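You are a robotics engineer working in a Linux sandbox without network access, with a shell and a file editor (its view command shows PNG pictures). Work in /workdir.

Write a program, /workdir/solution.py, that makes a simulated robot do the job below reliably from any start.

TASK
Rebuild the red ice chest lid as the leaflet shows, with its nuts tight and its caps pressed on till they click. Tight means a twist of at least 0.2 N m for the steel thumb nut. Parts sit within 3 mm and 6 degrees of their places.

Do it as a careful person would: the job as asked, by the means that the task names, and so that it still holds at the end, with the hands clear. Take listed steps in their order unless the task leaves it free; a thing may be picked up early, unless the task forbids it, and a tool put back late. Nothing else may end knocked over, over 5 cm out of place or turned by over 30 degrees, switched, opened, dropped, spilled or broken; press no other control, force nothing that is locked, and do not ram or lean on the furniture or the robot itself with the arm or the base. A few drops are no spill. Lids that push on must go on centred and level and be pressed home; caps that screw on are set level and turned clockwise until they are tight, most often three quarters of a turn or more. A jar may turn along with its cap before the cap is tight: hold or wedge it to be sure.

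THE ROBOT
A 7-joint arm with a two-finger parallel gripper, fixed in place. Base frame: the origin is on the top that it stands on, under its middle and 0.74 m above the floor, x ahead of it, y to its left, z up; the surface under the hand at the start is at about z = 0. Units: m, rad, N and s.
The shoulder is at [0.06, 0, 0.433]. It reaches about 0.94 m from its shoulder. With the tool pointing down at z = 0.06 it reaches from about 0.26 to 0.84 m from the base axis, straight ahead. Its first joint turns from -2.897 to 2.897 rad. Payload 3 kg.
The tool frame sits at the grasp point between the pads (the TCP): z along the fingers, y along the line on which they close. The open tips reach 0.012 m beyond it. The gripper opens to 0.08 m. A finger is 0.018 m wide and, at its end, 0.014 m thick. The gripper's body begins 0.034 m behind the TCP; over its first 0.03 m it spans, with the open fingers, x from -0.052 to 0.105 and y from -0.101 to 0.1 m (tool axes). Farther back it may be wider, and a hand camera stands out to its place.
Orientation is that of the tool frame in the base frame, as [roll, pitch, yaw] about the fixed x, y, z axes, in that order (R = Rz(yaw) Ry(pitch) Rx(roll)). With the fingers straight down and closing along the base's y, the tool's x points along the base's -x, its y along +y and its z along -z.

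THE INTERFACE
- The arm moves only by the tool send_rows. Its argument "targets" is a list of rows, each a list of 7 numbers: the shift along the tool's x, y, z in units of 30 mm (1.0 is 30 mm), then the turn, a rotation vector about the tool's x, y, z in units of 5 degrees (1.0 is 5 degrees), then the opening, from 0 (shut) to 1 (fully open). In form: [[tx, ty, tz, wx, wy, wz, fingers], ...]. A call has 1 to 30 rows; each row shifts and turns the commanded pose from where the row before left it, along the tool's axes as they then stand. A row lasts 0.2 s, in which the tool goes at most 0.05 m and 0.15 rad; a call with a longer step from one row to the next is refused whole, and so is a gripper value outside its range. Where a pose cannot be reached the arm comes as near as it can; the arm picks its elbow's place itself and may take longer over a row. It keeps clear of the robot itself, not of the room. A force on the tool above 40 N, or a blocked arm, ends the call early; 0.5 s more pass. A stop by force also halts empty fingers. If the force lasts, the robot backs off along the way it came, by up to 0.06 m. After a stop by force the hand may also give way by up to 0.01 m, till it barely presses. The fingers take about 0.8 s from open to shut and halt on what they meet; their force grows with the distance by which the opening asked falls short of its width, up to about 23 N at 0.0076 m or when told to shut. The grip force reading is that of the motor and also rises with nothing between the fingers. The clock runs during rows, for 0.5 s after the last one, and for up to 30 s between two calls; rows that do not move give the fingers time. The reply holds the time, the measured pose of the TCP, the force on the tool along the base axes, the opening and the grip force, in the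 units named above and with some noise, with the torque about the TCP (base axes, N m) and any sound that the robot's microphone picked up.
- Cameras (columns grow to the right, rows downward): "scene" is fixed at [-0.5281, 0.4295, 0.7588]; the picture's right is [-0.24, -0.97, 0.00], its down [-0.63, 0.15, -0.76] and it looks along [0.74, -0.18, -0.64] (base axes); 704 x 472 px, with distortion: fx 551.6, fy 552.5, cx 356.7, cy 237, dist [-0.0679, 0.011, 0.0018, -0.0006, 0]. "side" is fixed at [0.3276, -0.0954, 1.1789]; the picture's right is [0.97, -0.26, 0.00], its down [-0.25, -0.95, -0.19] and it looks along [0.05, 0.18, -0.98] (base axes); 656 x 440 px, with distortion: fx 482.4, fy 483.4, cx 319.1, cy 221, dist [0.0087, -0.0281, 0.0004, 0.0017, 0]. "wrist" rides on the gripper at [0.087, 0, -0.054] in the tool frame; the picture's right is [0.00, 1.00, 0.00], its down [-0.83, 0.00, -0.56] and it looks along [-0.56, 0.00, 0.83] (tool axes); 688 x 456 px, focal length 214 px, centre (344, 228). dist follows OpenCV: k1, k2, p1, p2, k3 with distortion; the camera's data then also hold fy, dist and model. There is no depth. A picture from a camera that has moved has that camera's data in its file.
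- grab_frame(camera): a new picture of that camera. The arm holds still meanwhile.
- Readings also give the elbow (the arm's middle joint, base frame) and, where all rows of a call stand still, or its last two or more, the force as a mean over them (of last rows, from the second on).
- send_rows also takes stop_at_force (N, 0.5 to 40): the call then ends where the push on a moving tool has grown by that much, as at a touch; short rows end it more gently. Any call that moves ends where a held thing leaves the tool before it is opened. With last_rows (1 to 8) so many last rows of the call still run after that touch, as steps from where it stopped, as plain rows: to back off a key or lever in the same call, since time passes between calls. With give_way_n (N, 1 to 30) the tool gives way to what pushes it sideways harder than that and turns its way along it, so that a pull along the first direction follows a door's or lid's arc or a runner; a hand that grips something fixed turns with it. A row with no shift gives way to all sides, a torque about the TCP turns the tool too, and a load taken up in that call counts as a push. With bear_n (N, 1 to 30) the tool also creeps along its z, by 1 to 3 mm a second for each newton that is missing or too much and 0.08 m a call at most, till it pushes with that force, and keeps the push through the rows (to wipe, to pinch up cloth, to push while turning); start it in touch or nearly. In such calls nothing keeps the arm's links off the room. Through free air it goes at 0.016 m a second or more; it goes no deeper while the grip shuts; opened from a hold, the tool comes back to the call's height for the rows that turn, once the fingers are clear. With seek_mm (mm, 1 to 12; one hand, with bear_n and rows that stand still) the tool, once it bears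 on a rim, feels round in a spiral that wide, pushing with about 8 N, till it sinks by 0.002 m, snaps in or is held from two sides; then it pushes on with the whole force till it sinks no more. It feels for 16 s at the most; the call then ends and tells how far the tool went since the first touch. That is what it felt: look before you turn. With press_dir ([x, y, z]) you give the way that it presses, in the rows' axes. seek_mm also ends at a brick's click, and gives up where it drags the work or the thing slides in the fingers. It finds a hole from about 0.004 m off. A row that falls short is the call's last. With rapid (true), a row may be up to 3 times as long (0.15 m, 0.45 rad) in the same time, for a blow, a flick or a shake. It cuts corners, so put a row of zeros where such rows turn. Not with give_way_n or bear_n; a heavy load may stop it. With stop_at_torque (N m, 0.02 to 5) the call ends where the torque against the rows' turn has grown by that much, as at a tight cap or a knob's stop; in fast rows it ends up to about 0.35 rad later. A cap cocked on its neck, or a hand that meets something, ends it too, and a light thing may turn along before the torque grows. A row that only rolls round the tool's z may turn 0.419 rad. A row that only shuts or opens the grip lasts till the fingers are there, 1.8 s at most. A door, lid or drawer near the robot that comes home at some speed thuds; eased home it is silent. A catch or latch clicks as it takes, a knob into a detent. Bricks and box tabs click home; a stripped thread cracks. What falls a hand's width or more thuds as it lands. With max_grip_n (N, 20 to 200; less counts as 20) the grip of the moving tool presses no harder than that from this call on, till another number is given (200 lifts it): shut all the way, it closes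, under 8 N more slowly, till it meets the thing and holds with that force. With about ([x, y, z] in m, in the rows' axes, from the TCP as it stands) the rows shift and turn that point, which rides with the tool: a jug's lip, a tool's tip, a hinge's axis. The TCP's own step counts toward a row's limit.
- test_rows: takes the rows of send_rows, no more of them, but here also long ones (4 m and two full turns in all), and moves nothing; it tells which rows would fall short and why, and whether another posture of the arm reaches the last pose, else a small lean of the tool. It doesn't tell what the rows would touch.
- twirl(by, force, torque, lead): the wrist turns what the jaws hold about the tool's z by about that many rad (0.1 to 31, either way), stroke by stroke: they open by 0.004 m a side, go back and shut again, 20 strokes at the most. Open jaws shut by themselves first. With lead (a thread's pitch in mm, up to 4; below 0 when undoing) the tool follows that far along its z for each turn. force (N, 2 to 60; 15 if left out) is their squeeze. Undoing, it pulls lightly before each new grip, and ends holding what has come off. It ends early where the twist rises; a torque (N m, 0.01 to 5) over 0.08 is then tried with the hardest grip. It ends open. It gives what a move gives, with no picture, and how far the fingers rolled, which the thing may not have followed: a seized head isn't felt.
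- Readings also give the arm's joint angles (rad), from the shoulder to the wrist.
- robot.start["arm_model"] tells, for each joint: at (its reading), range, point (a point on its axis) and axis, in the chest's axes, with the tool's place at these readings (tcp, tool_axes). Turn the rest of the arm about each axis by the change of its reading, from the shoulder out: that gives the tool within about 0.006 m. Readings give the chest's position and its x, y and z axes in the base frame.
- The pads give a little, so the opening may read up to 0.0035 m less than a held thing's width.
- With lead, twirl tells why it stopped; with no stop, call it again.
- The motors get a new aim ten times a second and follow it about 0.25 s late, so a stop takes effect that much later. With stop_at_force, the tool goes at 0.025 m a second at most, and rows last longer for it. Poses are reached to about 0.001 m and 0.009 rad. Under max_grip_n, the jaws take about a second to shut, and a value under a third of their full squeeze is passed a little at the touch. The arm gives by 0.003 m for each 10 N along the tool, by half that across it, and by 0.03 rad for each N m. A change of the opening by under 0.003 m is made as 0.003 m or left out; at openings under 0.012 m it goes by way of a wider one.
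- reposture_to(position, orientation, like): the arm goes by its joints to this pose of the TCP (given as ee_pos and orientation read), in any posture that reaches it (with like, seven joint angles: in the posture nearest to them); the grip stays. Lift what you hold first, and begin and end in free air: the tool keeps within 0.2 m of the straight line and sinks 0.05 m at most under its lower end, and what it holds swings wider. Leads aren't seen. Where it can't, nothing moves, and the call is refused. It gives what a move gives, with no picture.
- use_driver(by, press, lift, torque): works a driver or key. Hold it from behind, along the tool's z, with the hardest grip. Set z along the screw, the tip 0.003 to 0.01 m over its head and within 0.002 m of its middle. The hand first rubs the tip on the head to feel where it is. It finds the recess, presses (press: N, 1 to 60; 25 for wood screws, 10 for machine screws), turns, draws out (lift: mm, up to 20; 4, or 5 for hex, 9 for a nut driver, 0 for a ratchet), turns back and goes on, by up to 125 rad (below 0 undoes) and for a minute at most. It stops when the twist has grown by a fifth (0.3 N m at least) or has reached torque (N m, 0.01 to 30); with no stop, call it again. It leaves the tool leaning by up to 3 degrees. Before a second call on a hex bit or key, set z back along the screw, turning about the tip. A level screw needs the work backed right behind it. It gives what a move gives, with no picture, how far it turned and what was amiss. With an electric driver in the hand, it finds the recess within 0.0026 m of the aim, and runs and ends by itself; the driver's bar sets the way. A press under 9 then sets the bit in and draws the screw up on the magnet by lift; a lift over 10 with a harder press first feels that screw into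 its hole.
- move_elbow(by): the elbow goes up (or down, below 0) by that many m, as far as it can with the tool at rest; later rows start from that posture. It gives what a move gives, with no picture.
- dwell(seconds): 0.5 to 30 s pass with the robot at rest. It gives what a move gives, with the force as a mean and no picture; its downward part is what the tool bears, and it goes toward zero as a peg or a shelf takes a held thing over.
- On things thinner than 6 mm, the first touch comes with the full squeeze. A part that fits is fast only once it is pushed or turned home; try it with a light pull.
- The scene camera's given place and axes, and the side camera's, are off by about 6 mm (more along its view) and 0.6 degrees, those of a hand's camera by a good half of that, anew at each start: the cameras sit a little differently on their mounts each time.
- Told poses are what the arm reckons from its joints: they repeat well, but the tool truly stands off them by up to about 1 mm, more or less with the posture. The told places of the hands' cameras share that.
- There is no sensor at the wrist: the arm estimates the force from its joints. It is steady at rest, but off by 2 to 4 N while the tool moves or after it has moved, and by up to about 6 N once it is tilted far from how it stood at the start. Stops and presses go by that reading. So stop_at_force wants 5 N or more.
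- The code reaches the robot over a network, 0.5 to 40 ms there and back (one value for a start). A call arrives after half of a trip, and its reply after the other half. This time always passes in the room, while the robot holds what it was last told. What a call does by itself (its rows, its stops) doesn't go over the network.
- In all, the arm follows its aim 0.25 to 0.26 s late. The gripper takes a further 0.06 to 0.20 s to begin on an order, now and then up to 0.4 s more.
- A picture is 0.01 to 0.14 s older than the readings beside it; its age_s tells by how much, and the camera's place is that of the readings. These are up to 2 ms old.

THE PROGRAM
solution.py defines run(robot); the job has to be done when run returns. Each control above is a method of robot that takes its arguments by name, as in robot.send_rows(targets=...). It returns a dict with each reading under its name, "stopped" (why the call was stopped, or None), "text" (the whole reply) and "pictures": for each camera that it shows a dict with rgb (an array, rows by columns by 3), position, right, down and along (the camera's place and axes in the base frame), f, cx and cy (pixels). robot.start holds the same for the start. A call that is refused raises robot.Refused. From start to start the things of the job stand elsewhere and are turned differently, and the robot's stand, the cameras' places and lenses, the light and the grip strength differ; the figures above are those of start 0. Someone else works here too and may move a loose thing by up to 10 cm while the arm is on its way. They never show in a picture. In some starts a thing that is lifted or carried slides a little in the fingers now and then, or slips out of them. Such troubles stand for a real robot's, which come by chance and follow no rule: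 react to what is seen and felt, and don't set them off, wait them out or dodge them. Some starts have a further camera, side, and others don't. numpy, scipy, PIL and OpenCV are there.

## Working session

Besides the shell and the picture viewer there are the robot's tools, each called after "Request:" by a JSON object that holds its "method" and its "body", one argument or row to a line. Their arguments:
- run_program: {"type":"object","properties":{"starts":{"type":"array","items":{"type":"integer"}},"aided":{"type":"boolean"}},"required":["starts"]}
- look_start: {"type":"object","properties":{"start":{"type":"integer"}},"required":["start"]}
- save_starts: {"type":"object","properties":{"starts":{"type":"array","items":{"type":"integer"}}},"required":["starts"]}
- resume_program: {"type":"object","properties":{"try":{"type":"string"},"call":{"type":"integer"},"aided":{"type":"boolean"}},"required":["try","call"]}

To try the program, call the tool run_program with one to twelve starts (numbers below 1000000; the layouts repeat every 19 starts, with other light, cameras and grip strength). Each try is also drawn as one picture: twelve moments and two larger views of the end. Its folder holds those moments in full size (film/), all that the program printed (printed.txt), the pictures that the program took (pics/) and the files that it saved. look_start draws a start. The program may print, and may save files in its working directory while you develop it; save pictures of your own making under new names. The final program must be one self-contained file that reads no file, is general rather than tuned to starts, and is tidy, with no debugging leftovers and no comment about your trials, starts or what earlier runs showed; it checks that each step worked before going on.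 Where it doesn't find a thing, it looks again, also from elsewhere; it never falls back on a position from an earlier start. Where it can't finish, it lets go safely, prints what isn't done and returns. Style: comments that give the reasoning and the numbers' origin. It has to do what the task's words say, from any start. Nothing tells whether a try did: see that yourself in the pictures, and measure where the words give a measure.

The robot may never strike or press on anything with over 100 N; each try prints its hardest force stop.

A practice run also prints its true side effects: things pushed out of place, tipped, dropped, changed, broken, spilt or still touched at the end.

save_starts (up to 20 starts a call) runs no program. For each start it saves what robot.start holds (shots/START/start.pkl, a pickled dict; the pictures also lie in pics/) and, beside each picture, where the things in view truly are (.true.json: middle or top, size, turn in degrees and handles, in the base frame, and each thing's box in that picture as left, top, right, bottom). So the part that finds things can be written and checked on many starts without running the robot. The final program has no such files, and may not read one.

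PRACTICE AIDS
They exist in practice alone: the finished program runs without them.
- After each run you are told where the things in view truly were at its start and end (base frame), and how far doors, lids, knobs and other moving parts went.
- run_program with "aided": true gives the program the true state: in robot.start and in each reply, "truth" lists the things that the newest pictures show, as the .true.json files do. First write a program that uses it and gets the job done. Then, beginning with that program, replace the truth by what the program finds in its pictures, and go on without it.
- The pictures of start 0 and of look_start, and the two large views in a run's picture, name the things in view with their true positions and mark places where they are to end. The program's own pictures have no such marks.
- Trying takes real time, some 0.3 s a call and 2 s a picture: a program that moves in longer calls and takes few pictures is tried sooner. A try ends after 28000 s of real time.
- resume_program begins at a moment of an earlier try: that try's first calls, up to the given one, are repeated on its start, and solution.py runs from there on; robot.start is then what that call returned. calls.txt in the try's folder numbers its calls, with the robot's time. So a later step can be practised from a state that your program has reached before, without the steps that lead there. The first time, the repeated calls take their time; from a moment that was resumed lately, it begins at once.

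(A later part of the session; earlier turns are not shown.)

```bash
cd /workdir/dev; cat src/20_robot.py src/30_shapes.py
```

```text
# ---------------------------------------------------------------------------
# The robot: its shape, its kinematics and its moves.
# ---------------------------------------------------------------------------

DOWN = turn(x=np.pi)   # fingers straight down, the hand camera on the frame's +x side
TIP = 12 * MM          # the fingertips reach this far beyond the TCP
FINGER = 9 * MM        # half a finger's width
WIDE = 80 * MM         # the full opening
AXIS = np.array([0.06, 0.0])  # where the first joint's axis stands

# The robot's own stand, measured in the fixed cameras' pictures: the plate that overhangs the
# table, the foot under it, the arm's base with its column, and the pole on the plate's corner.
PLATE = Box((-0.2, -0.13, 0.073), (0.15, 0.21, 0.1), pad=3 * MM)
STAND = [PLATE,
         Box((0, 0, -0.1), (0, 0, -0.03), pad=0.115),
         Box((-0.04, -0.02, 0.14), (0.05, 0.02, 0.17), pad=0.07),
         Box((0.06, 0, 0.17), (0.06, 0, 0.44), pad=0.075),
         Box((-0.17, 0.165, 0.1), (-0.17, 0.165, 1.5), pad=0.04)]
TABLE = Box((-2, -2, -1), (2, 2, 0))


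def spheres(xs, ys, zs, radius):
    return np.array([(*centre, radius) for centre in product(xs, ys, zs)])


# The hand without its fingers as spheres (x, y, z, radius) in the tool frame: the task's figures,
# refined from side views of the hand, with 2 to 3 mm to spare.
HAND = np.vstack([
    spheres((-0.013, 0.013), np.linspace(-0.094, 0.094, 13), (-0.042,), 0.011),
    spheres((0,), np.linspace(-0.082, 0.082, 9), (-0.06, -0.088), 0.028),
    spheres((-0.044,), (-0.009, 0.009), (-0.048, -0.068), 0.012),     # box on the hand's back
    spheres((0.092,), (0,), (-0.061,), 0.021),                        # camera
    spheres((0.04, 0.06), (0,), (-0.08,), 0.016),                     # its bracket
    spheres((-0.015, 0.015), (-0.068,), (-0.127,), 0.026),            # guiding grip
    spheres((0,), (0,), (-0.13, -0.17, -0.21, -0.25), 0.049)])        # wrist
NOTHING = np.empty((0, 4))
OUT_OF_REACH = "out of reach"


def hand_spheres(opening):
    """The hand with its fingers, which step 13 mm outward between pad and root."""
    y = opening / 2 + np.array([3, 11]) * MM
    sides = np.r_[y, -y]
    return np.vstack([HAND,
                      spheres((-6 * MM, 6 * MM), sides, (9 * MM, 2 * MM, -5 * MM), 3 * MM),
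                      spheres((0,), np.array([-1, 1]) * (opening / 2 + 0.014), (-0.014,), 0.009),
                      spheres((0,), np.array([-1, 1]) * (opening / 2 + 0.019), (-0.027,), 0.011)])


class Kinematics:
    """The arm as robot.start["arm_model"] gives it. All methods take stacks of postures."""

    def __init__(self, start):
        model, chest = start["arm_model"], np.array(start["chest position"])
        self.home = np.array(model["at"])
        self.low, self.high = np.array(model["range"]).T
        self.points = np.array(model["point"]) + chest
        self.axes = unit(np.array(model["axis"]))
        self.tool = shift(*(np.array(model["tcp"]) + chest))
        self.tool[:3, :3] = Rotation.from_matrix(np.array(model["tool_axes"]).T).as_matrix()
        self.cross = [np.cross(np.eye(3), axis) for axis in self.axes]

    def forward(self, q):
        """Tool poses, and a point on each joint's axis with that axis."""
        pose = np.tile(np.eye(4), (len(q), 1, 1))
        points, axes = np.empty((2, len(q), 7, 3))
        for j, k in enumerate(self.cross):
            axes[:, j] = pose[:, :3, :3] @ self.axes[j]
            points[:, j] = pose[:, :3, :3] @ self.points[j] + pose[:, :3, 3]
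            angle = (q[:, j] - self.home[j])[:, None, None]
            pose[:, :3, :3] = pose[:, :3, :3] @ (np.eye(3) + np.sin(angle) * k + (1 - np.cos(angle)) * (k @ k))
            pose[:, :3, 3] = points[:, j] - pose[:, :3, :3] @ self.points[j]
        return pose @ self.tool, points, axes

    def solve(self, goals, q, rounds=40, margin=0.04):
        """Damped least squares from postures q, kept `margin` rad off the joints' ends."""
        low, high = self.low + margin, self.high - margin
        q = np.clip(q, low, high)
        for _ in range(rounds):
            pose, points, axes = self.forward(q)
            twist = Rotation.from_matrix(goals[:, :3, :3] @ pose[:, :3, :3].swapaxes(1, 2)).as_rotvec()
            error = np.hstack([goals[:, :3, 3] - pose[:, :3, 3], 0.3 * twist])
            jacobian = np.concatenate([np.cross(axes, pose[:, None, :3, 3] - points), 0.3 * axes], -1)
            if np.abs(error).max() < 0.05 * MM:
                break
            for _ in range(2):  # the second pass leaves out the joints that push against their ends
                square = jacobian.swapaxes(1, 2) @ jacobian + 2e-4 * np.eye(6)
                step = (jacobian @ np.linalg.solve(square, error[..., None]))[..., 0]
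                stuck = ((q <= low) & (step < 0)) | ((q >= high) & (step > 0))
                jacobian = jacobian * ~stuck[..., None]
            step /= np.maximum(1, np.abs(step).max(1, keepdims=True) / 0.4)
            q = np.clip(q + step, low, high)
        return q, np.abs(error).max(1) < 0.5 * MM

    def seeds(self, goal):
        """Starting postures for a pose: the elbow up, then swung to either side."""
        azimuth = np.arctan2(goal[1, 3] - AXIS[1], goal[0, 3] - AXIS[0])
        roll = wrap(azimuth - np.arctan2(goal[1, 1], goal[0, 1]) + np.pi / 2 + 0.8) - 0.8
        rows = []
        for swing, wrist in ((0, 0), (0.5, -0.9), (-0.5, 0.9), (0.9, -1.6), (-0.9, 1.6), (0, 1.4), (0, -1.4)):
            rows.append([azimuth - swing, 0.6, swing, 2.4, wrist, 0.5, wrap(roll - 0.7 * wrist + 0.8) - 0.8])
        return np.array(rows)

    def links(self, q):
        """Tool poses, and the arm from elbow to wrist as spheres (centres, radii)."""
        pose, points, axes = self.forward(q)
        elbow, wrist, flange = points[:, 3], points[:, 5], points[:, 6]
        along, bulge = axes[:, 4], axes[:, 5]
        centres = [wrist, (wrist + flange) / 2, wrist + 0.075 * bulge, wrist + 0.07 * bulge - 0.09 * along,
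                   wrist + 0.035 * bulge - 0.18 * along, wrist - 0.27 * along, elbow]
        return pose, np.stack(centres, 1), np.array([0.06, 0.05, 0.058, 0.05, 0.055, 0.065, 0.1])


@dataclass(eq=False)
class Way:
    """Tool poses that rows will join, from free air to the work, and the posture at the first."""
    cost: float
    poses: np.ndarray
    posture: np.ndarray
    choice: int = 0   # which of several ends it leads to


class Arm:
    """Plans and makes moves. `obstacles()` gives the boxes that the arm is to keep off."""

    def __init__(self, robot, obstacles):
        self.robot, self.obstacles = robot, obstacles
        self.kinematics = Kinematics(robot.start)
        self.reading = robot.start
        self.aim = self.pose      # the commanded pose, from which the next row starts
        self.fingers = WIDE       # the commanded opening
        self.load = NOTHING       # spheres round what is held, in the tool frame
        self.vain = []            # poses that the arm failed to get to
        self.snaps = 0            # how many the microphone has picked up

    @property
    def pose(self):
        pose = shift(*self.reading["ee_pos"])
        pose[:3, :3] = Rotation.from_euler("xyz", self.reading["orientation"]).as_matrix()
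        return pose

    @property
    def joints(self):
        return np.array(self.reading["joint angles"])

    @property
    def opening(self):
        return self.reading["opening"]

    def told(self, words):
        return words in self.reading["text"]

    @property
    def dropped(self):
        return self.told("left the tool")

    def call(self, control, **arguments):
        try:
            self.reading = getattr(self.robot, control)(**arguments)
        except self.robot.Refused as refusal:
            raise Trouble(f"{control} was refused: {refusal}") from None
        self.snaps += self.told("snap")
        return self.reading["stopped"]

    # -- planning --

    def hand_gap(self, poses, opening, boxes, load=NOTHING, table=True):
        shape = np.vstack([hand_spheres(opening), load])
        return clearance(boxes + STAND + [TABLE] * table, carry(poses, shape[:, :3]), shape[:, 3])

    def gap(self, q, opening, boxes, load=NOTHING):
        """The least gap between the whole arm, in each posture, and everything else."""
        poses, centres, radii = self.kinematics.links(q)
        return np.minimum(self.hand_gap(poses, opening, boxes, load), clearance(boxes + STAND + [TABLE], centres, radii))

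    def postures(self, ways, opening, boxes, load=NOTHING):
        """For each way (poses that rows will join), the best posture at its first pose and its cost.

        The cost is infinite where the arm cannot follow the way clear of the boxes.
        """
        ways = np.array(ways)
        best, cost = np.zeros((len(ways), 7)), np.full(len(ways), np.inf)
        free = np.flatnonzero((self.hand_gap(ways, opening, boxes, load) > 0).all(1))
        if len(free):
            seeds = np.array([self.kinematics.seeds(ways[i, -1]) for i in free])
            owner, q = np.repeat(free, seeds.shape[1]), seeds.reshape(-1, 7)
            # Solve the last pose first, as it is the tightest, and walk back from there.
            room = np.full(len(q), np.inf)
            for k in reversed(range(ways.shape[1])):
                if len(q):
                    last = k == ways.shape[1] - 1
                    new, good = self.kinematics.solve(ways[owner, k], q, 40 if last else 12)
                    good &= last | (np.abs(new - q).max(1) < 1.2)
                    good[good] = self.gap(new[good], opening, boxes, load) > 0
                    room = np.minimum(room, np.minimum(new - self.kinematics.low, self.kinematics.high - new).min(1))
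                    owner, q, room = owner[good], new[good], room[good]
            # An upright elbow and a straight wrist, well off the joints' ends, track rows best.
            # The robot refuses many postures with the elbow far out or the wrist turned over.
            swing, wrist = np.abs(q[:, 2]), np.abs(q[:, 4])
            price = (0.3 * swing + 0.3 * wrist + 4 * np.maximum(0, 0.2 - room) + 0.05 * np.abs(q - self.joints).sum(1)
                     + 3 * np.maximum(0, swing - 0.9) + 2 * ((wrist > 1.7) & (q[:, 5] < -0.12)))
            for i, posture, amount in zip(owner, q, price):
                if amount < cost[i]:
                    best[i], cost[i] = posture, amount
        for pose in self.vain:
            cost[free] += [3 * any(differ(pose, ways[i, k]) < 0.02 for k in (0, -1)) for i in free]
        return best, cost

    def way_in(self, ends, opening, boxes, load, height, prices=0.0):
        """The cheapest way down to one of the tool poses `ends` from `height` above it, or None.

        It leads straight down if it can. Under the stand's plate it has a level leg from the side,
        on which a long load may also have to swing round.
        """
        ends = np.array(ends)
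        costs = self.postures(ends[:, None], opening, boxes)[1] + prices
        usable = [k for k in np.argsort(costs) if np.isfinite(costs[k])]
        legs = [(far, (0,)) for far in (0, 0.04, 0.08, 0.13, 0.2)]
        if np.ptp(load[:, :3], axis=0).max() > 0.2:
            legs += [(far, (-70, -35, 35, 70)) for far in (0.02, 0.06)]
        for far, swings in legs if usable else ():
            # The leg's heights clear the table, the cleats, small parts, the foam or the studs.
            moves = [(far * np.cos(angle), far * np.sin(angle), low * MM, swing * DEG) for angle, low, swing in
                     product(np.arange(0, 360, 30) * DEG, (5, 14, 22, 35, 46), swings)] if far else [(0, 0, height, 0)]
            options = list(product(usable[:3] if far else usable, moves))
            corners = np.array([((x, y, height, swing), (x, y, low, swing), (0, 0, low, 0), (0, 0, 0, 0))
                                for _, (x, y, low, swing) in options])
            steps = np.linspace(corners[:, :-1], corners[:, 1:], 6, endpoint=False, axis=2).reshape(-1, 18, 4)
            poses = np.repeat(ends[[k for k, _ in options], None], 19, 1)
            poses[:, :18, :3, 3] += steps[..., :3]
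            spins = Rotation.from_rotvec(steps.reshape(-1, 4)[:, 3:] * (0, 0, 1)).as_matrix().reshape(-1, 18, 3, 3)
            poses[:, :18, :3, :3] = spins @ poses[:, :18, :3, :3]
            gaps = self.hand_gap(poses[:, 0], opening, boxes, load) - 6 * MM
            for up in (0.025, 0.05):   # its upper end must not lie under the plate
                gaps[gaps > 0] *= self.hand_gap(shift(z=up) @ poses[gaps > 0, 0], opening, [], load) > 2 * MM
            for k in (12, 6, 9, 3, 11, 10, 8, 7, 5, 4) if far else ():
                gaps[gaps > 0] = np.minimum(gaps[gaps > 0], self.hand_gap(poses[gaps > 0, k], opening, boxes, load))
            free = gaps > 0
            free[free] = self.hand_gap(poses[free, 13:], opening, [], load, table=False).min(1, initial=1) > 0
            order = sorted(np.flatnonzero(free), key=lambda i: -gaps[i])[:30]
            if order:
                postures, totals = self.postures(poses[order][:, (0, 6, 12, 15, 18)], opening, boxes)
                totals += 4 * far + 100 * np.maximum(0, 4 * MM - gaps[order])
                totals += np.broadcast_to(prices, len(ends))[[options[i][0] for i in order]]
                best = totals.argmin()
                if np.isfinite(totals[best]):
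                    corners = (0, 6, 12, 18) if far else (0, 18)
                    return Way(totals[best], poses[order[best], corners], postures[best], options[order[best]][0])
        return None

    def rolling_room(self, q, opening, boxes):
        """How far the last joint can turn back and forth from a posture, in steps of 10 degrees."""
        room = []
        for way in (-1, 1):
            turned = q + way * np.arange(1, 31)[:, None] * np.eye(7)[6] * 10 * DEG
            free = (turned[:, 6] > self.kinematics.low[6] + 0.05) & (turned[:, 6] < self.kinematics.high[6] - 0.05)
            free &= self.hand_gap(self.kinematics.forward(turned)[0], opening, boxes) > 0
            room.append(int(np.argmin(np.append(free, False))))
        return room

    def route(self, goal, margin):
        """Postures that lead to the goal posture by straight joint moves, `margin` off everything; or None."""
        boxes, start = self.obstacles(), self.joints
        ends = np.array([start, goal])
        slack = self.gap(ends, self.opening, boxes, self.load) - 2 * MM

        def free(a, b):
            """The margin shrinks near an end that is itself closer to something."""
            q = np.linspace(a, b, 3 + int(np.abs(b - a).max() / 0.03))
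            poses = self.kinematics.forward(q)[0]
            away = np.abs(q[:, None] - ends).max(-1)
            needed = np.minimum(margin, (slack + 0.02 * away).min(1))
            sinks = min(poses[0, 2, 3], poses[-1, 2, 3]) - poses[:, 2, 3].min()
            return sinks < 0.04 and all((self.gap(q[k::4], self.opening, boxes, self.load) >= needed[k::4]).all()
< truncated lines 275-346 >
...         last = stop
            for q, goal in zip(steps, [*self.kinematics.forward(np.array(steps))[0][:-1], pose]):
                if stopped := self.leg(goal, q):
                    raise Trouble(f"the arm was stopped on its way: {stopped}")
        except Trouble:
            if not self.dropped:
                self.vain.append(pose)
            raise

    def row(self, start, goal):
        change = inverse(start) @ goal
        twist = Rotation.from_matrix(change[:3, :3]).as_rotvec()
        return [*(change[:3, 3] / 0.03).tolist(), *(twist / (5 * DEG)).tolist(), self.fingers / WIDE]

    def send(self, poses, **options):
        """Send one row for each pose; gives the reason if the tool did not get to the last."""
        for first in range(0, len(poses), 30):
            some = poses[first:first + 30]
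            stopped = self.call("send_rows", targets=list(map(self.row, [self.aim] + some, some)), **options)
            if self.told("row's line"):   # after a touch, the commanded pose is as far along as the tool got
                way = unit(some[-1][:3, 3] - self.aim[:3, 3])
                self.aim = shift(*way * (way @ (self.pose[:3, 3] - self.aim[:3, 3]))) @ self.aim
            elif stopped or self.told(OUT_OF_REACH):
                self.aim = self.pose
                stopped = stopped or (OUT_OF_REACH if differ(self.pose, some[-1]) > 2 * MM else None)
            else:
                self.aim = some[-1]
            if stopped:
                return stopped
        return None

    def move(self, *goals, step=0.025, **options):
        """Go straight through the poses, `step` m and 0.12 rad a row at most."""
        poses = []
        for start, goal in zip((self.aim,) + goals, goals):
            way = goal[:3, 3] - start[:3, 3]
            twist = Rotation.from_matrix(start[:3, :3].T @ goal[:3, :3]).as_rotvec()
            count = 1 + int(max(np.linalg.norm(way) / step, np.linalg.norm(twist) / 0.12))
            poses += [shift(*way * share) @ start @ turn(*twist * share) for share in np.arange(1, count + 1) / count]
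        return self.send(poses, **options)

    def rolling(self, start, angle):
        """Poses that roll the tool about its z; rows that do nothing else may turn 0.419 rad each."""
        count = 1 + int(abs(angle) / 0.4)
        return [start @ turn(z=angle * k / count) for k in range(1, count + 1)]

    def roll(self, angle, sink=0.0, **options):
        """Go `sink` along the fingers, then roll."""
        start = self.aim @ shift(z=sink)
        return self.send([start] * bool(sink) + self.rolling(start, angle), **options)

    def can_roll(self, angle):
        poses = self.rolling(self.aim, angle)
        rows = list(map(self.row, [self.aim] + poses, poses))
        return "every row is in reach" in self.robot.test_rows(targets=rows)["text"]

    def set_fingers(self, opening, **options):
        self.fingers = float(np.clip(opening, 0, WIDE))
        for _ in range(2):   # a stop by force halts the fingers, but makes the hand give way
            if not self.call("send_rows", targets=[[0] * 6 + [self.fingers / WIDE]], **options):
                break
            self.aim = self.pose

# ---------------------------------------------------------------------------
# The things of the job. Sizes are measured in the hand camera's pictures.
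# ---------------------------------------------------------------------------

def oblong(left, right, near, far):
    return np.array([(left, near), (right, near), (right, far), (left, far)], float)


def centred(width, length, x=0.0):
    return oblong(x - width / 2, x + width / 2, -length / 2, length / 2)


def circle(radius, x=0.0, y=0.0, sides=24):
    """A polygon whose sides touch the circle."""
    angles = np.arange(sides) * 2 * np.pi / sides
    return np.c_[np.cos(angles), np.sin(angles)] * radius / np.cos(np.pi / sides) + (x, y)


def along_outline(outline, z, spacing, corner=0.0):
    """Rows of (point, tangent, outward normal) along a counter-clockwise outline, and their sides."""
    rows, sides = [], []
    for side, (a, b) in enumerate(zip(outline, np.roll(outline, -1, 0))):
        length, (tx, ty) = np.linalg.norm(b - a) - 2 * corner, unit(b - a)
        count = max(1, round(length / spacing))
        for place in corner + (np.arange(count) + 0.5) / count * length:
            rows.append([(a[0] + tx * place, a[1] + ty * place, z), (tx, ty, 0), (ty, -tx, 0)])
            sides.append(side)
    return np.array(rows), np.array(sides)


class Solid:
    """A convex outline drawn out from z = low to z = high in a frame."""

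    def __init__(self, outline, low, high, frame=np.eye(4), spacing=2 * MM):
        count, up = len(outline), np.array([0, 0, 1.0])
        way = unit(np.roll(outline, -1, 0) - outline)
        normals = np.vstack([np.c_[way[:, 1], -way[:, 0], np.zeros(count)], -up, up])
        offsets = np.r_[(normals[:count, :2] * outline).sum(1), -low, high]
        rows, faces, creases = [], [], []
        for z, lid in ((low, count), (high, count + 1)):
            rim, sides = along_outline(outline, z, spacing)
            rows += list(rim)
            faces += [(side, lid) for side in sides]
            creases += [True] * len(rim)
        # Upright edges count only where they bound the picture: a drum has no others.
        steps = max(1, round((high - low) / spacing))
        for side, z in product(range(count), low + (np.arange(steps) + 0.5) / steps * (high - low)):
            before = (side - 1) % count
            rows.append([(*outline[side], z), up, unit(normals[side] + normals[before])])
            faces.append((before, side))
            creases.append(False)
        self.rows, self.faces, self.creases = np.array(rows) @ frame[:3, :3].T, np.array(faces), np.array(creases)
        self.rows[:, 0] += frame[:3, 3]
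        self.normals = normals @ frame[:3, :3].T
        self.offsets = offsets + self.normals @ frame[:3, 3]
        self.corners = carry(frame, [(*corner, z) for corner in outline for z in (low, high)])

    def box(self, pose=np.eye(4), pad=0.0):
        return Box(self.corners.min(0), self.corners.max(0), pose, pad)

    def edges(self, eye):
        facing = (self.normals @ eye > self.offsets)[self.faces].sum(1)
        return self.rows[(facing == 1) | ((facing == 2) & self.creases)]

    def covers(self, eye, points):
        """Whether each point lies in this solid, or behind it as seen from the eye."""
        inside = self.offsets + 0.1 * MM - points @ self.normals.T
        rate = (eye - points) @ self.normals.T
        reach = inside / np.where(np.abs(rate) < 1e-12, 1e-12, rate)
        return np.where(rate < 0, reach, 0).max(1).clip(0) < np.where(rate >= 0, reach, 1).min(1)


class Cushion(Solid):
    """A block whose edges are rounded off. Only its outline in a picture is sharp."""

    def __init__(self, width, length, height, rounding=3.6 * MM):
        super().__init__(centred(width, length), 0, height, spacing=3 * MM)
        self.rounding = rounding
        inner = np.array([width, length, height]) / 2 - rounding
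        off_corners = (np.abs((self.rows[:, 0] - (0, 0, height / 2)) * self.rows[:, 1]) < inner).all(1)
        self.rows, self.faces = self.rows[off_corners], self.faces[off_corners]
        self.rows[:, 2] = self.normals[self.faces].sum(1)
        self.rows[:, 0] -= rounding * self.rows[:, 2]

    def edges(self, eye):
        inner_faces = self.normals @ eye > self.offsets - self.rounding
        rows = self.rows[inner_faces[self.faces].sum(1) == 1]
        outward = unit(np.cross(rows[:, 1], rows[:, 0] - eye))
        rows[:, 2] = outward * np.sign((outward * rows[:, 2]).sum(1, keepdims=True))
        rows[:, 0] += self.rounding * rows[:, 2]
        return rows


class Shape:
    """Solids, and marks such as holes on their faces. The origin is on the underside."""

    def __init__(self, solids, marks=()):
        self.solids = solids
        self.marks = np.concatenate([np.empty((0, 3, 3)), *marks])
        self.corners = np.vstack([solid.corners for solid in solids])
        self.middle = (self.corners.min(0) + self.corners.max(0)) / 2
        self.radius, self.height = np.linalg.norm(self.corners[:, :2], axis=1).max(), self.corners[:, 2].max()

    def edges(self, eye):
        """Rows of (point, tangent, outward normal) for all that shows from the eye."""
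        rows = []
        for own, shown in [(None, self.marks)] + [(solid, solid.edges(eye)) for solid in self.solids]:
            for solid in self.solids:
                if solid is not own:
                    shown = shown[~solid.covers(eye, shown[:, 0])]
            rows.append(shown)
        return np.concatenate(rows)

    @cached_property
    def spheres(self):
        """Rows of (x, y, z, radius) that line the underside and each solid's edges, 16 mm apart at most."""
        rows = []
        for box in (solid.box() for solid in self.solids):
            inner = np.maximum(box.half - 3.5 * MM, 0)
            centres = lattice(*[np.linspace(-half, half, 1 + int(np.ceil(half / 0.008))) for half in inner])
            on_edge, centres = (np.abs(centres) == inner).sum(1) > 1, carry(box.frame, centres)
            rows += [(*centre, 4 * MM) for centre in centres[on_edge | (centres[:, 2] < 5 * MM)]]
        return np.array(sorted(rows, key=lambda row: (row[0] // 0.04, row[1])))


def holes(length, *circles):
    """Both mouths of holes (radius, x, y) that run up from the underside, just off the faces."""
    return [along_outline(circle(*(np.array(hole) * MM), sides=12), z * MM, 1)[0]
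            for hole, z in product(circles, (-0.2, length + 0.2))]


def block(left, right, near, far, low, high, spacing=2):
    return Solid(oblong(left, right, near, far) * MM, low * MM, high * MM, spacing=spacing * MM)


def drum(radius, low, high, frame=np.eye(4)):
    return Solid(circle(radius * MM), low * MM, high * MM, frame)


# The shell's frame: on the table under its middle, x along it and y toward its hinge side.
DECK = 26 * MM
POCKET_FLOOR = 8 * MM
STUD_TOP = 43 * MM
POCKETS = [(-88.5 * MM, 92 * MM), (-29.5 * MM, 66 * MM), (29.5 * MM, 66 * MM), (88.5 * MM, 92 * MM)]  # x, length
POCKET_WIDTH = 43 * MM
STUDS = np.array([(-85, 77), (85, 77), (0, -77)]) * MM
POSTS = lattice((-129, 129), (-32, 32)) * MM
RIM = along_outline(centred(292 * MM, 192 * MM), DECK, 6 * MM, corner=15 * MM)[0]
POCKET_RIMS = [along_outline(centred(POCKET_WIDTH, length, x), DECK, 6 * MM, corner=4 * MM)[0] * [[1], [1], [-1]]
               for x, length in POCKETS]
SHELL_SIZE = np.array([148 * MM, 98 * MM, DECK])

KNUCKLE = shift(0, 25 * MM, 6 * MM) @ turn(y=np.pi / 2)
MOUNTING_HOLES = holes(8, (3.85, 0, 0), (2.9, -18, 0), (2.9, 18, 0))
SHAPES = {
    "long foam": Shape([Cushion(41.4 * MM, 90.4 * MM, 30.5 * MM)]),
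    "short foam": Shape([Cushion(41.4 * MM, 64.4 * MM, 30.5 * MM)]),
    "hinge": Shape([block(-25, 25, -13, 20, 0, 8), drum(6, -25, -11.5, KNUCKLE), drum(6, 11.5, 25, KNUCKLE)],
                   MOUNTING_HOLES),
    "latch": Shape([block(-26, 26, -24, 13, 0, 8), block(-12.5, 12.5, -29, -24, 0, 10),
                    block(-12.5, 12.5, -35, -24, 10, 15)], MOUNTING_HOLES),
    "nut": Shape([drum(12.1, 8, 18), drum(8, 0, 8)], holes(18, (3.2, 0, 0))),
    "liner": Shape([block(-141, 141, -47, 47, 0, 4, 6), block(-115.5, 115.5, -52.7, 52.7, 0, 14.6, 6),
                    block(-35, 35, -8.7, 8.7, 14.6, 31, 4)], holes(4, *[(3.8, *post / MM) for post in POSTS])),
    "cap": Shape([drum(8.75, 0, 17)]),
    # For carrying: the bare shell, built round its two middle pockets, and the finished lid.
    "shell": Shape([block(-148, 148, 33, 98, 0, 26), block(-148, 148, -98, -33, 0, 26), block(-8, 8, -33, 33, 0, 26),
                    block(-148, -51, -33, 33, 0, 26), block(51, 148, -33, 33, 0, 26)]
                   + [block(x - 3, x + 3, y - 3, y + 3, 26, 43) for x, y in np.vstack([STUDS, POSTS]) / MM]),
    "lid": Shape([block(-148, 148, -98, 98, 0, 26), block(-141, 141, -53, 53, 26, 41), block(-35, 35, -8.7, 8.7, 41, 57),
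                  block(-110, 110, 64, 108, 26, 38), block(-26, 26, -112, -64, 26, 41)]
                 + [block(x - 12, x + 12, y - 12, y + 12, 34, 52) for x, y in STUDS / MM]
                 + [block(x - 9, x + 9, y - 9, y + 9, 30, 47) for x, y in POSTS / MM]),
}
WHOLE = ("shell", "lid")
NEEDED = {"long foam": 2, "short foam": 2, "hinge": 2, "latch": 1, "nut": 3, "liner": 1, "cap": 4}
# Kinds that may be taken for each other from afar, the large ones first.
RIVALS = (("liner",), ("long foam", "short foam"), ("hinge", "latch"), ("nut", "cap"))
# The turn after which a part looks the same.
PERIOD = {"long foam": np.pi, "short foam": np.pi, "hinge": 2 * np.pi, "latch": 2 * np.pi, "liner": np.pi,
          "nut": 0, "cap": 0, "shell": 2 * np.pi, "lid": 2 * np.pi}
# The heights at which a part shows its footprint. Steel sides mirror the wood: only tops count.
LEVELS = {"long foam": (0.003, 0.029), "short foam": (0.003, 0.029), "hinge": (0.002, 0.008), "latch": (0.008,),
          "liner": (0.001, 0.014), "nut": (0.018,), "cap": (0.004, 0.017)}


def rivals_of(kind):
    return next(rivals for rivals in RIVALS if kind in rivals)


@dataclass(eq=False)
class Part:
    kind: str
    pose: np.ndarray
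    merit: float = 0.0   # how well it matched its pattern from afar; 1 once it was checked from close by

    @property
    def shape(self):
        return SHAPES[self.kind]

    @property
    def middle(self):
        return carry(self.pose, [self.shape.middle])[0]

    @property
    def awry(self):
        """Whether it lies otherwise than flat on the table."""
        return self.kind not in WHOLE and (self.pose[2, 2] < 0.999 or self.pose[2, 3] > 1 * MM)

    @property
    def spheres(self):
        return np.c_[carry(self.pose, self.shape.spheres[:, :3]), self.shape.spheres[:, 3]]

    def box(self, pad=0.0):
        return Box(self.shape.corners.min(0), self.shape.corners.max(0), self.pose, pad)

    def boxes(self, pad=0.0):
        return [solid.box(self.pose, pad) for solid in self.shape.solids]

    def doubt(self):
        """Have a flat part checked once more."""
        if not self.awry:
            self.merit = min(self.merit, 0.9)

    def within(self, frame):
        """The same part, given that its pose is one in this frame."""
        return Part(self.kind, frame @ self.pose, self.merit)


# The leaflet's order, with each part's seat in the shell's frame. The nuts sit on the 8 mm plates
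# of hinges and latch, the caps on the liner's 4 mm flanges.
STEPS = ([Part("long foam" if length > 0.08 else "short foam", shift(x, 0, POCKET_FLOOR)) for x, length in POCKETS]
         + [Part(kind, shift(*stud, DECK)) for kind, stud in zip(("hinge", "hinge", "latch"), STUDS)]
         + [Part("nut", shift(*stud, DECK + 8 * MM)) for stud in STUDS]
         + [Part("liner", shift(z=DECK))]
         + [Part("cap", shift(*post, DECK + 4 * MM)) for post in POSTS])
```

```bash
cd /workdir/dev; cat src/40_vision.py
```

```text
# ---------------------------------------------------------------------------
# Seeing: pictures, and the fit of a shape's edges to them.
# ---------------------------------------------------------------------------

class Camera:
    """A lens at a pose whose axes are the picture's right, its down and the line of sight."""

    def __init__(self, picture):
        self.pose = shift(*picture["position"])
        axes = np.stack([picture["right"], picture["down"], picture["along"]], 1)
        self.pose[:3, :3] = Rotation.from_matrix(axes).as_matrix()
        self.focal = np.array([picture["f"], picture.get("fy", picture["f"])], float)
        self.centre = np.array([picture["cx"], picture["cy"]], float)
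        self.dist = np.array(picture.get("dist", np.zeros(5)), float)
        self.size = np.array(picture["rgb"].shape[1::-1])

    @property
    def eye(self):
        return self.pose[:3, 3]

    def project(self, points, pose=None):
        """Pixels of points; those behind the lens or far off its axis land outside the picture."""
        pose = self.pose if pose is None else pose
        local = (points - pose[:3, 3]) @ pose[:3, :3]
        flat = local[..., :2] / np.maximum(local[..., 2:], 1e-4)
        if self.dist.any():
            (k1, k2, p1, p2, k3), x, y = self.dist, flat[..., 0], flat[..., 1]
            r2 = np.minimum(x * x + y * y, 4.0)
            radial = 1 + r2 * (k1 + r2 * (k2 + r2 * k3))
            flat = np.stack([x * radial + 2 * p1 * x * y + p2 * (r2 + 2 * x * x),
                             y * radial + 2 * p2 * x * y + p1 * (r2 + 2 * y * y)], -1)
        return np.clip(flat * self.focal + self.centre, -3000, 3000)

    def meets(self, pixels, z):
        """Where the pixels' rays meet the level z; far away if they point upward."""
        flat = cv2.undistortPoints(((pixels - self.centre) / self.focal).reshape(-1, 1, 2), np.eye(3), self.dist)
        rays = np.c_[flat[:, 0], np.ones(len(flat))].reshape(*pixels.shape[:-1], 3) @ self.pose[:3, :3].T
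        return self.eye + rays * (z - self.eye[2]) / np.minimum(rays[..., 2:], -1e-3)


def sample(image, pixels, outside=0):
    """An image's values at pixels given as rows x columns x 2."""
    return cv2.remap(image, pixels.astype(np.float32), None, cv2.INTER_LINEAR, borderValue=[outside] * 3)


def paint(mask, pixels, value):
    """Fill the convex hull of the pixels, to a sixteenth of a pixel."""
    cv2.fillConvexPoly(mask, cv2.convexHull(np.rint(pixels * 16).astype(np.int32)), value, shift=4)


def past_hand(camera, opening):
    """The mask of pixels that look past the hand; `camera` stands in the tool frame.

    The outlines are those of the fingers and of the body's lower edge, 2 mm larger all round.
    """
    mask = np.ones(camera.size[::-1], np.uint8)
    for side in (-1, 1):
        pad = lattice((-11, 11), (-2, 16), (14, -8))
        root = np.vstack([pad[pad[:, 2] < 0], lattice((-14, 14), (0, 30), (-36,))])
        for corners in (pad, root):
            paint(mask, camera.project((corners * MM + (0, opening / 2, 0)) * (1, side, 1)), 0)
    mask[int(camera.project(np.array([22 * MM, 0, -32 * MM]))[1]):] = 0
    return mask


class View(Camera):
    """A picture with its camera. `clear` marks the pixels that may be used, `screens` what is held.

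    `doubt` is how far off it may show a place: 6 mm and 0.6 degrees at a metre, if uncalibrated.
    """

    def __init__(self, picture, mount=np.eye(4), clear=None, doubt=0.017, screens=()):
        super().__init__(picture)
        self.told, self.doubt, self.screens = self.pose, doubt, screens
        self.pose = self.told @ mount
        self.tool = self.posture = None   # of the arm, where it took the picture on purpose
        self.rgb = picture["rgb"].astype(np.float32)
        self.clear = np.ones(self.rgb.shape[:2], np.uint8) if clear is None else clear

    def shows(self, points, boxes=(), border=3):
        """Whether each point is in the picture, neither behind the hand nor behind a box."""
        clear = cv2.erode(self.clear, np.ones((2 * border + 1,) * 2, np.uint8), borderValue=0)
        shown = sample(clear, self.project(points)[None])[0] > 0
        for box in (*boxes, *self.screens):
            shown &= ~box.hides(self.eye, points)
        return shown

    def table_mask(self, screens):
        """The usable pixels whose rays reach the table's level without meeting a box."""
        columns, rows = np.meshgrid(*[np.arange(2, size, 4) for size in self.size])
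        ground = self.meets(np.stack([columns, rows], -1), 0)
        hidden = np.any([box.hides(self.eye, ground) for box in (*screens, *self.screens)], 0).astype(np.uint8)
        return self.clear * (cv2.resize(hidden * 255, tuple(self.size.tolist())) < 40)

    @cached_property
    def tones(self):
        return np.log(cv2.GaussianBlur(self.rgb, (0, 0), 0.7) + 3)

    @property
    def redness(self):
        """About 0.7 on the wooden table, lit or shaded, and 0.1 on the parts."""
        return self.tones[..., 0] - self.tones[..., 1]

    @property
    def blueness(self):
        return self.tones[..., 2] - self.tones[..., 0]


class EdgeFit:
    """Moves a pose until the edges of a shape lie on edges in the pictures.

    `edges(view, pose)` gives rows of (point, tangent, outward normal) in the thing's own frame.
    `spread` tells for each of the six ways to move (about `pivot`) how far off the pose may be.
    With `bright`, the thing is known to be brighter than what lies outward of its edges.
    The tool stands up to 1 mm off its told pose, so each of several views may slip a little.
    """

    STEP = 0.25  # pixels between the samples across an edge
    PLAY = 1.0   # pixels by which a view typically slips: 0.7 mm at 0.15 m

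    def __init__(self, views, edges, pose, spread, bright=False, pivot=None):
        self.views, self.edges, self.bright = views, edges, bright
        self.free = np.flatnonzero(spread)
        self.spread = np.array(spread, float)[self.free]
        self.pivot = pose if pivot is None else pivot
        self.rest = inverse(self.pivot) @ pose
        self.change = np.zeros(len(self.free))   # in units of the spread
        self.play, self.slips = self.PLAY * (len(views) > 1), np.zeros((len(views), 2))   # in units of the play
        self.support, self.count, self.matches = 0.0, 0, []
        self.search()
        for _ in range(3):
            self.refine()
        self.pose = self.moved(self.change)

    def moved(self, change):
        six = np.zeros(6)
        six[self.free] = change * self.spread
        return self.pivot @ nudge(six) @ self.rest

    def linearise(self, view):
        """Edge points, their pixels and normals there, and how the free moves shift them."""
        pose = self.moved(self.change)
        rows = self.edges(view, pose)
        points = rows[:, 0]
        pixels = view.project(carry(pose, points))
        along, outward = (view.project(carry(pose, points + rows[:, k] * 0.2 * MM)) - pixels for k in (1, 2))
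        normals = unit(along[:, ::-1] * (1, -1))
        normals *= np.where((normals * outward).sum(1) < 0, -1, 1)[:, None]
        shifts = [((view.project(carry(self.moved(self.change + 0.01 * way), points)) - pixels) * normals).sum(1)
                  for way in np.eye(len(self.free))]
        return points, pixels, normals, np.stack(shifts, 1) / 0.01

    def strengths(self, view, pixels, normals, reach):
        """How clear an edge is (0 to 1) at each offset, up to `reach` pixels, along each normal."""
        offsets = np.arange(-reach - 2, reach + 2.01, self.STEP)
        line = pixels[:, None] + offsets[:, None] * normals[:, None]
        along = (normals[:, ::-1] * (1, -1))[:, None]
        profile = sum(sample(view.rgb, line + k * along) for k in (-1.5, -0.5, 0.5, 1.5)) / 4
        slope = gaussian_filter1d(profile, 0.6 / self.STEP, axis=1, order=1) / self.STEP
        slope = np.maximum(-slope[..., 1], 0) * 1.7 if self.bright else np.linalg.norm(slope, axis=-1)
        cut = int(2 / self.STEP)
        # Grain and wood texture give 2 to 4 grey levels a pixel, a part's outline 10 and more.
        return (slope / (slope + 10))[:, cut:-cut]

    def search(self):
        """Try a grid over the three freest moves, then one over each slip, so that the fit starts on the right edges."""
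        found = [(k, view, *self.linearise(view)[1:]) for k, view in enumerate(self.views)]
        found = [item for item in found if len(item[2])]
        if not found:
            return
        effect = np.percentile(np.abs(np.vstack([item[4] for item in found])), 90, axis=0)
        counts = np.where(effect >= np.sort(effect)[-3:][0], np.clip(np.ceil(effect), 1, 10), 0).astype(int)
        grid = lattice(*[np.arange(-count, count + 1) / max(count, 1) for count in counts])
        blur, reach = max(0.5, (effect / np.maximum(counts, 1))[counts > 0].max() / 2), int(min(effect.sum() + 3, 60))
        strengths = {k: gaussian_filter1d(self.strengths(view, pixels, normals, reach), blur / self.STEP, axis=1)
                     for k, view, pixels, normals, _ in found}

        def score(k, offsets):
            index = np.rint((offsets + reach) / self.STEP).astype(int).clip(0, strengths[k].shape[1] - 1)
            return strengths[k][np.arange(offsets.shape[1]), index].sum(1)

        def best(options, scores):
            return options[np.argmax(scores * (1 - 0.02 * (options ** 2).sum(1)))]

        self.change = best(grid, sum(score(k, grid @ shifts.T) for k, *_, shifts in found))
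        slips = lattice(*[np.arange(-2, 2.1, 0.5)] * 2)
        for k, *_, normals, shifts in found if self.play else ():
            self.slips[k] = best(slips, score(k, shifts @ self.change + self.play * slips @ normals.T))

    def refine(self, reach=2):
        """Match each point with the clearest edge near it and solve for the least robust error."""
        self.matches, parts = [], []
        for k, view in enumerate(self.views):
            points, pixels, normals, shifts = self.linearise(view)
            if not len(points):
                continue
            pixels = pixels + self.play * self.slips[k]
            strength = self.strengths(view, pixels, normals, reach)
            peak, rows = strength[:, 1:-1].argmax(1) + 1, np.arange(len(points))
            before, best, after = (strength[rows, peak + side] for side in (-1, 0, 1))
            weight = np.where((best >= before) & (best >= after) & (best > 0.2), best, 0)
            between = np.clip(0.5 * (before - after) / np.minimum(before - 2 * best + after, -1e-9), -1, 1)
            offsets = (peak + between) * self.STEP - reach
            parts.append((np.c_[shifts, np.kron(np.eye(len(self.views))[k], self.play * normals)], offsets, weight))
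            good = weight > 0
            self.matches.append((view, points[good], (pixels + offsets[:, None] * normals)[good], normals[good]))
        if not parts:
            self.support, self.count = 0.0, 0
            return
        shifts, offsets, weight = (np.concatenate(column) for column in zip(*parts))
        state = np.append(self.change, self.slips)
        step = np.zeros(len(state))
        for _ in range(6):
            trust = weight / (1 + ((offsets - shifts @ step) / 0.6) ** 2)
            normal = shifts.T @ (shifts * trust[:, None]) + np.eye(len(step))
            step = np.linalg.solve(normal, shifts.T @ (trust * offsets) - state)
        self.change, slips = np.split(state + step, [len(self.free)])
        self.slips = slips.reshape(-1, 2)
        self.count = int(((weight > 0) & (np.abs(offsets - shifts @ step) < 0.8)).sum())
        self.support = self.count / len(offsets)


def calibrate(matches, mount, shell):
    """The hand camera's true place on its mount, and the shell's pose, from matched edges.

    Views from several sides part the two; the deck's known height fixes the scale.
    """
    def errors(x):
        moved, pose = nudge(x[:6] * MM), shell @ level(*x[6:] * MM)
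        misses = [((view.project(carry(pose, points), view.told @ moved) - pixels) * normals).sum(1)
                  for view, points, pixels, normals in matches]
        return np.concatenate(misses + [x[:3] / 8, x[3:6] / 12])  # twice the mount's stated errors

    first = np.r_[mount[:3, 3], Rotation.from_matrix(mount[:3, :3]).as_rotvec(), 0, 0, 0] / MM
    x = least_squares(errors, first, loss="soft_l1", f_scale=0.3, diff_step=None, max_nfev=25).x
    return nudge(x[:6] * MM), shell @ level(*x[6:] * MM)


def contrast(image):
    """Local contrast, clipped so that no one bright thing outweighs a pattern."""
    return np.clip(image - cv2.GaussianBlur(image, (0, 0), 5), -0.15, 0.15)


def shell_guesses(views, cell=4 * MM):
    """Likely poses of the shell, the best first: its pale deck and darker pockets seen from above."""
    xs = np.arange(-0.9, 0.9, cell)
    ground = np.stack([*np.meshgrid(xs, xs), np.full((len(xs),) * 2, DECK)], -1)
    maps = []
    for view in views:
        pixels = view.project(ground)
        seen = cv2.erode(sample(view.clear, pixels), np.ones((9, 9), np.uint8))
        maps.append(contrast(np.log(sample(view.rgb, pixels)[..., 1] + 4)) * seen)
    u, v = np.meshgrid(*[np.arange(-0.2, 0.2 + cell / 2, cell)] * 2)
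    found = []
    for yaw in np.arange(0, 180, 3) * DEG:
        x, y = np.abs(u * np.cos(yaw) + v * np.sin(yaw)), np.abs(v * np.cos(yaw) - u * np.sin(yaw))
        pattern = ((x < SHELL_SIZE[0]) & (y < SHELL_SIZE[1])).astype(np.float32)
        for middle, length in POCKETS:
            pattern[(np.abs(x - middle) < POCKET_WIDTH / 2) & (y < length / 2)] = 0.6
        pattern = contrast(pattern)
        score = sum(np.maximum(cv2.filter2D(image, -1, pattern), 0) for image in maps) / (pattern ** 2).sum()
        for _ in range(3):
            _, best, _, (column, row) = cv2.minMaxLoc(score)
            found.append((best, level(xs[column], xs[row], yaw)))
            cv2.circle(score, (column, row), 12, 0, -1)
    guesses = []
    for _, pose in sorted(found, key=lambda item: -item[0]):
        if all(apart(pose, other) > 0.05 for other in guesses):
            guesses.append(pose)
    return guesses
```

```bash
cd /workdir/dev; cat src/45_finding.py
```

```text
def part_edges(kind, screens=()):
    """For EdgeFit: the edges of a part that show in a view."""
    def edges(view, pose):
        rows = SHAPES[kind].edges(carry(inverse(pose), [view.eye])[0])
        return rows[view.shows(carry(pose, rows[:, 0]), [*STAND, *screens])]
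    return edges


def swing_of(part, doubt):
    """The turn that moves a part's rim by `doubt`, 12 degrees at most; none for an upright drum."""
    return min(12 * DEG, doubt / part.shape.radius) if PERIOD[part.kind] or abs(part.pose[2, 2]) < 0.999 else 0


def fit_part(views, part, doubt, screens=(), rise=0.0, lean=0.0):
    """Fit a part that may have slid by `doubt`, and may lie higher or lower and lean otherwise."""
    return EdgeFit(views, part_edges(part.kind, screens), part.pose,
                   (doubt, doubt, rise, lean, lean, swing_of(part, doubt)), pivot=shift(*part.middle))


def ways_to_lie(kind, spot, doubt, boxes):
    """A part on each face that it can rest on, turned all round, and lowered at a spot onto upright boxes."""
    shape = SHAPES[kind]
    leans = {"nut": [(0, 0), (35, 0), (66, 0), (90, 0), (135, 0), (180, 0)],   # at 66 degrees it rests on both rims
             "cap": [(0, 0), (90, 0), (180, 0)], "liner": [(0, 0)],
             "long foam": [(0, 0), (25, 0), (0, 40), (0, 90), (90, 0)],
             "hinge": [(0, 0), (180, 0), (90, 0), (-90, 0), (0, 90), (0, -90), (30, 0), (-30, 0), (0, 30), (0, -30)]}
    for lean in leans.get(kind, leans["long foam" if "foam" in kind else "hinge"]):
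        pose = turn(*np.array(lean) * DEG) @ shift(*-shape.middle)
        step = 2 * swing_of(Part(kind, pose), doubt) or 2 * np.pi
        for yaw in np.arange(0, (PERIOD[kind] if lean == (0, 0) else 0) or 2 * np.pi, step):
            part = Part(kind, level(*spot[:2], yaw) @ pose, 1.0)
            # Only what is under its inner half surely bears it.
            under = carry(part.pose, shape.middle + (shape.spheres[:, :3] - shape.middle) / 2)
            tops = [box.corners()[:, 2].max() for box in boxes if (np.abs(box.local(under)[:, :2]) < box.half[:2]).all(1).any()]
            yield part.within(shift(z=max(tops) - carry(part.pose, shape.corners)[:, 2].min()))


def ways_to_sit(seat):
    """An oblong part in its seat, and with each of its sides caught on a rim or stud, 17 mm higher."""
    width, length, _ = np.arctan(17 * MM / np.ptp(seat.shape.corners, axis=0))
    for lean in (turn(), turn(x=length), turn(x=-length), turn(y=width), turn(y=-width)):
        yield Part(seat.kind, seat.pose @ shift(z=-carry(lean, seat.shape.corners)[:, 2].min()) @ lean, 1.0)


def likeness(view, kind, deck_colour):
    """How far (0 to 1) each pixel has the colour of a kind of part, rather than that of the table."""
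    red, green, blue = deck_colour
    if "foam" in kind:   # log(blue / red) lies 0.6 above the deck's on foam, and below it on wood
        return np.clip((view.blueness - np.log(blue / red) - 0.1) / 0.2, 0, 1).astype(np.float32)
    # On wood log(red / green) lies about 0.6 above the deck's. Gloss and knots are paler, but unlike
    # the parts they keep over a third of the wood's surplus of red.
    pale = (np.log(red / green) + 0.28 - view.redness) / 0.16
    surplus = np.exp(view.tones[..., 0]) - np.exp(view.tones[..., 1]) * red / green
    wood = np.median(np.append(surplus[(pale < 0) & (view.clear > 0)], 30))
    return np.clip(np.minimum(pale, (0.38 - surplus / wood) / 0.24), 0, 1).astype(np.float32)


def colour_of_top(views, part, deck_colour):
    """How far the middle of a flat part's top has the part's colour, in the view that shows it best."""
    ring = carry(part.pose, np.c_[circle(6 * MM, sides=8), np.full(8, LEVELS[part.kind][-1])])
    return max(sample(likeness(view, part.kind, deck_colour), view.project(ring)[None]).mean() for view in views)


def fit_stray(views, kind, guesses, doubt, screens, deck_colour):
    """The part that best explains the views, among the guesses and what lies near them.

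    Its merit is the share of its edges that are found, less where few show or the colour is wrong.
    """
    images = [likeness(view, kind, deck_colour) for view in views]
    shape = SHAPES[kind]
    inner = shape.middle + 0.6 * (shape.spheres[:, :3] - shape.middle)

    def better(part, *spread):
        fit = fit_part(views, part, spread[0], screens, *spread[1:])
        points = carry(fit.pose, inner)
        colour = np.concatenate([sample(image, view.project(points)[None])[0][view.shows(points, [*STAND, *screens])]
                                 for view, image in zip(views, images)] + [[0]]).mean() if "foam" in kind else 1
        return Part(kind, fit.pose, fit.support * min(1, fit.count / 40) * min(1, colour / 0.9))

    parts = [better(guess, doubt, 4 * MM * guess.awry) for guess in guesses]
    lean = min(20 * DEG, 0.015 / shape.radius)
    for keep, scale in ((8, 1), (4, 0.7), (2, 0.4)):
        parts = sorted(parts, key=lambda part: -part.merit)[:keep]
        parts = [max(part, better(part, 4 * MM * scale, 5 * MM * scale, lean * scale), key=lambda part: part.merit)
                 for part in parts]
    return max(parts, key=lambda part: part.merit)


def by_its_bore(views, part):
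    """The pose of a part; a cap is turned end for end if its bore shows on the wrong one.

    The bore has a fifth of the brightness of the rim round it, and the domed top is even.
    """
    flipped, vote = part.pose @ shift(z=part.shape.height) @ turn(x=np.pi), 0.0
    face = np.vstack([(0, 0, 0), np.c_[circle(6 * MM, sides=8), np.zeros(8)]])
    for view, (end, sign) in product(views, ((part.pose, 1), (flipped, -1))):
        facing, points = end[:3, 2] @ unit(end[:3, 3] - view.eye), carry(end, face)
        if part.kind == "cap" and facing > 0.3 and view.shows(points, STAND).all():
            grey = sample(view.rgb, view.project(points)[None])[0].mean(1) + 1
            vote += sign * facing * (0.6 - min(1, grey[0] / np.median(grey[1:])))
    return flipped if vote < 0 else part.pose


def changes(before, after):
    """How clearly (0 to 1) each pixel has changed, beyond what exposure or a pixel's shift explains."""
    old, near = before.tones + np.median(after.tones - before.tones), np.ones((3, 3), np.uint8)
    excess = np.maximum(after.tones - cv2.dilate(old, near), cv2.erode(old, near) - after.tones).max(-1)
    return np.clip((excess - 0.05) / 0.1, 0, 1).astype(np.float32)


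class Plan:
    """A stretch of table seen from above, merged from several views.

    Each view is thrown onto the levels of a part's top and bottom. What is not wood on both, in
    most views, is a footprint; gloss and knots in the wood move from view to view and drop out.
    """

    CELL = 2 * MM

    def __init__(self, views, frame, low, high, deck_colour, screens):
        """`screens` are boxes that may stand between the cameras and the table."""
        self.views, self.frame, self.low, self.deck_colour = views, frame, np.array(low), deck_colour
        x, y = np.meshgrid(*[np.arange(a, b, self.CELL) for a, b in zip(low, high)])
        self.ground = carry(frame, np.stack([x, y, 0 * x], -1))
        self.free = np.ones(x.shape, np.uint8)
        self.masks, self.weights = [view.table_mask(screens) for view in views], []
        for view in views:   # near and steep views count most
            distance = np.linalg.norm(self.ground - view.eye, axis=-1)
            self.weights.append((view.eye[2] / distance ** 2) ** 2 * (distance < 0.55))

    def exclude(self, box):
        paint(self.free, (carry(inverse(self.frame), box.corners())[:, :2] - self.low) / self.CELL, 0)

    def merge(self, images, levels):
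        """The weighted mean over the views of the least value on the levels; 0.25 where unseen."""
        total, weight = 0.25e-3, 1e-3
        for view, image, mask, share in zip(self.views, images, self.masks, self.weights):
            pixels = [view.project(self.ground + (0, 0, z)) for z in levels]
            share = share * np.min([sample(mask, place) for place in pixels], 0)
            total = total + share * np.min([sample(image, place) for place in pixels], 0)
            weight = weight + share
        return (total / weight).astype(np.float32)

    def footprints(self, kind, levels):
        return self.merge([likeness(view, kind, self.deck_colour) for view in self.views], levels)

    def pattern(self, kind, yaw):
        """A footprint (sum 1) with a 6 mm ring round it (sum -1)."""
        shape = SHAPES[kind]
        half = int(shape.radius / self.CELL) + 6
        fine = np.zeros((4 * (2 * half + 1),) * 2, np.uint8)
        for solid in shape.solids:
            paint(fine, 4 * (carry(turn(z=yaw), solid.corners)[:, :2] / self.CELL + half) + 1.5, 1)
        ring = cv2.dilate(fine, cv2.getStructuringElement(cv2.MORPH_ELLIPSE, (25, 25))) - fine
        inside, ring = (cv2.resize(image.astype(np.float32), None, fx=0.25, fy=0.25, interpolation=cv2.INTER_AREA)
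                        for image in (fine, ring))
        return inside / inside.sum() - ring / ring.sum()

    def match(self, kind, levels):
        """For each cell the best score of the kind's pattern, and its turn."""
        image = self.footprints(kind, levels) * self.free
        yaws = np.arange(0, PERIOD[kind] + 0.01, (3 if kind == "liner" else 7.5) * DEG)
        scores = np.array([cv2.filter2D(image, -1, self.pattern(kind, yaw), borderType=cv2.BORDER_REPLICATE)
                           for yaw in yaws])
        return scores.max(0), yaws[scores.argmax(0)]

    def best(self, kind, scores, yaws):
        cell = np.unravel_index((scores * self.free).argmax(), scores.shape)
        x, y = self.low + np.array(cell[::-1]) * self.CELL
        return Part(kind, self.frame @ level(x, y, yaws[cell]), scores[cell] * self.free[cell])

    def parts(self):
        """All that looks like a part. Large ones go first, as a small pattern also fits their corners."""
        found = []
        for rivals in RIVALS:
            matches = {kind: self.match(kind, LEVELS[kind]) for kind in rivals}
            while True:
                part = max((self.best(kind, *matches[kind]) for kind in rivals), key=lambda part: part.merit)
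                if part.merit < 0.42:   # real parts score 0.55 to 0.9
                    break
                found.append(part)
                self.exclude(part.box(3 * MM))
        return found

    def likely_spots(self, kind):
        """Where a part of a kind may lie, however turned: its pattern is tried at half its height."""
        matches = self.match(kind, (min(SHAPES[kind].height, 0.022) / 2,))
        for _ in range(3):
            part = self.best(kind, *matches)
            note("spot", part.middle, round(float(part.merit), 2))
            if part.merit > 0.2:
                yield part.middle
            self.exclude(part.box(8 * MM))
```

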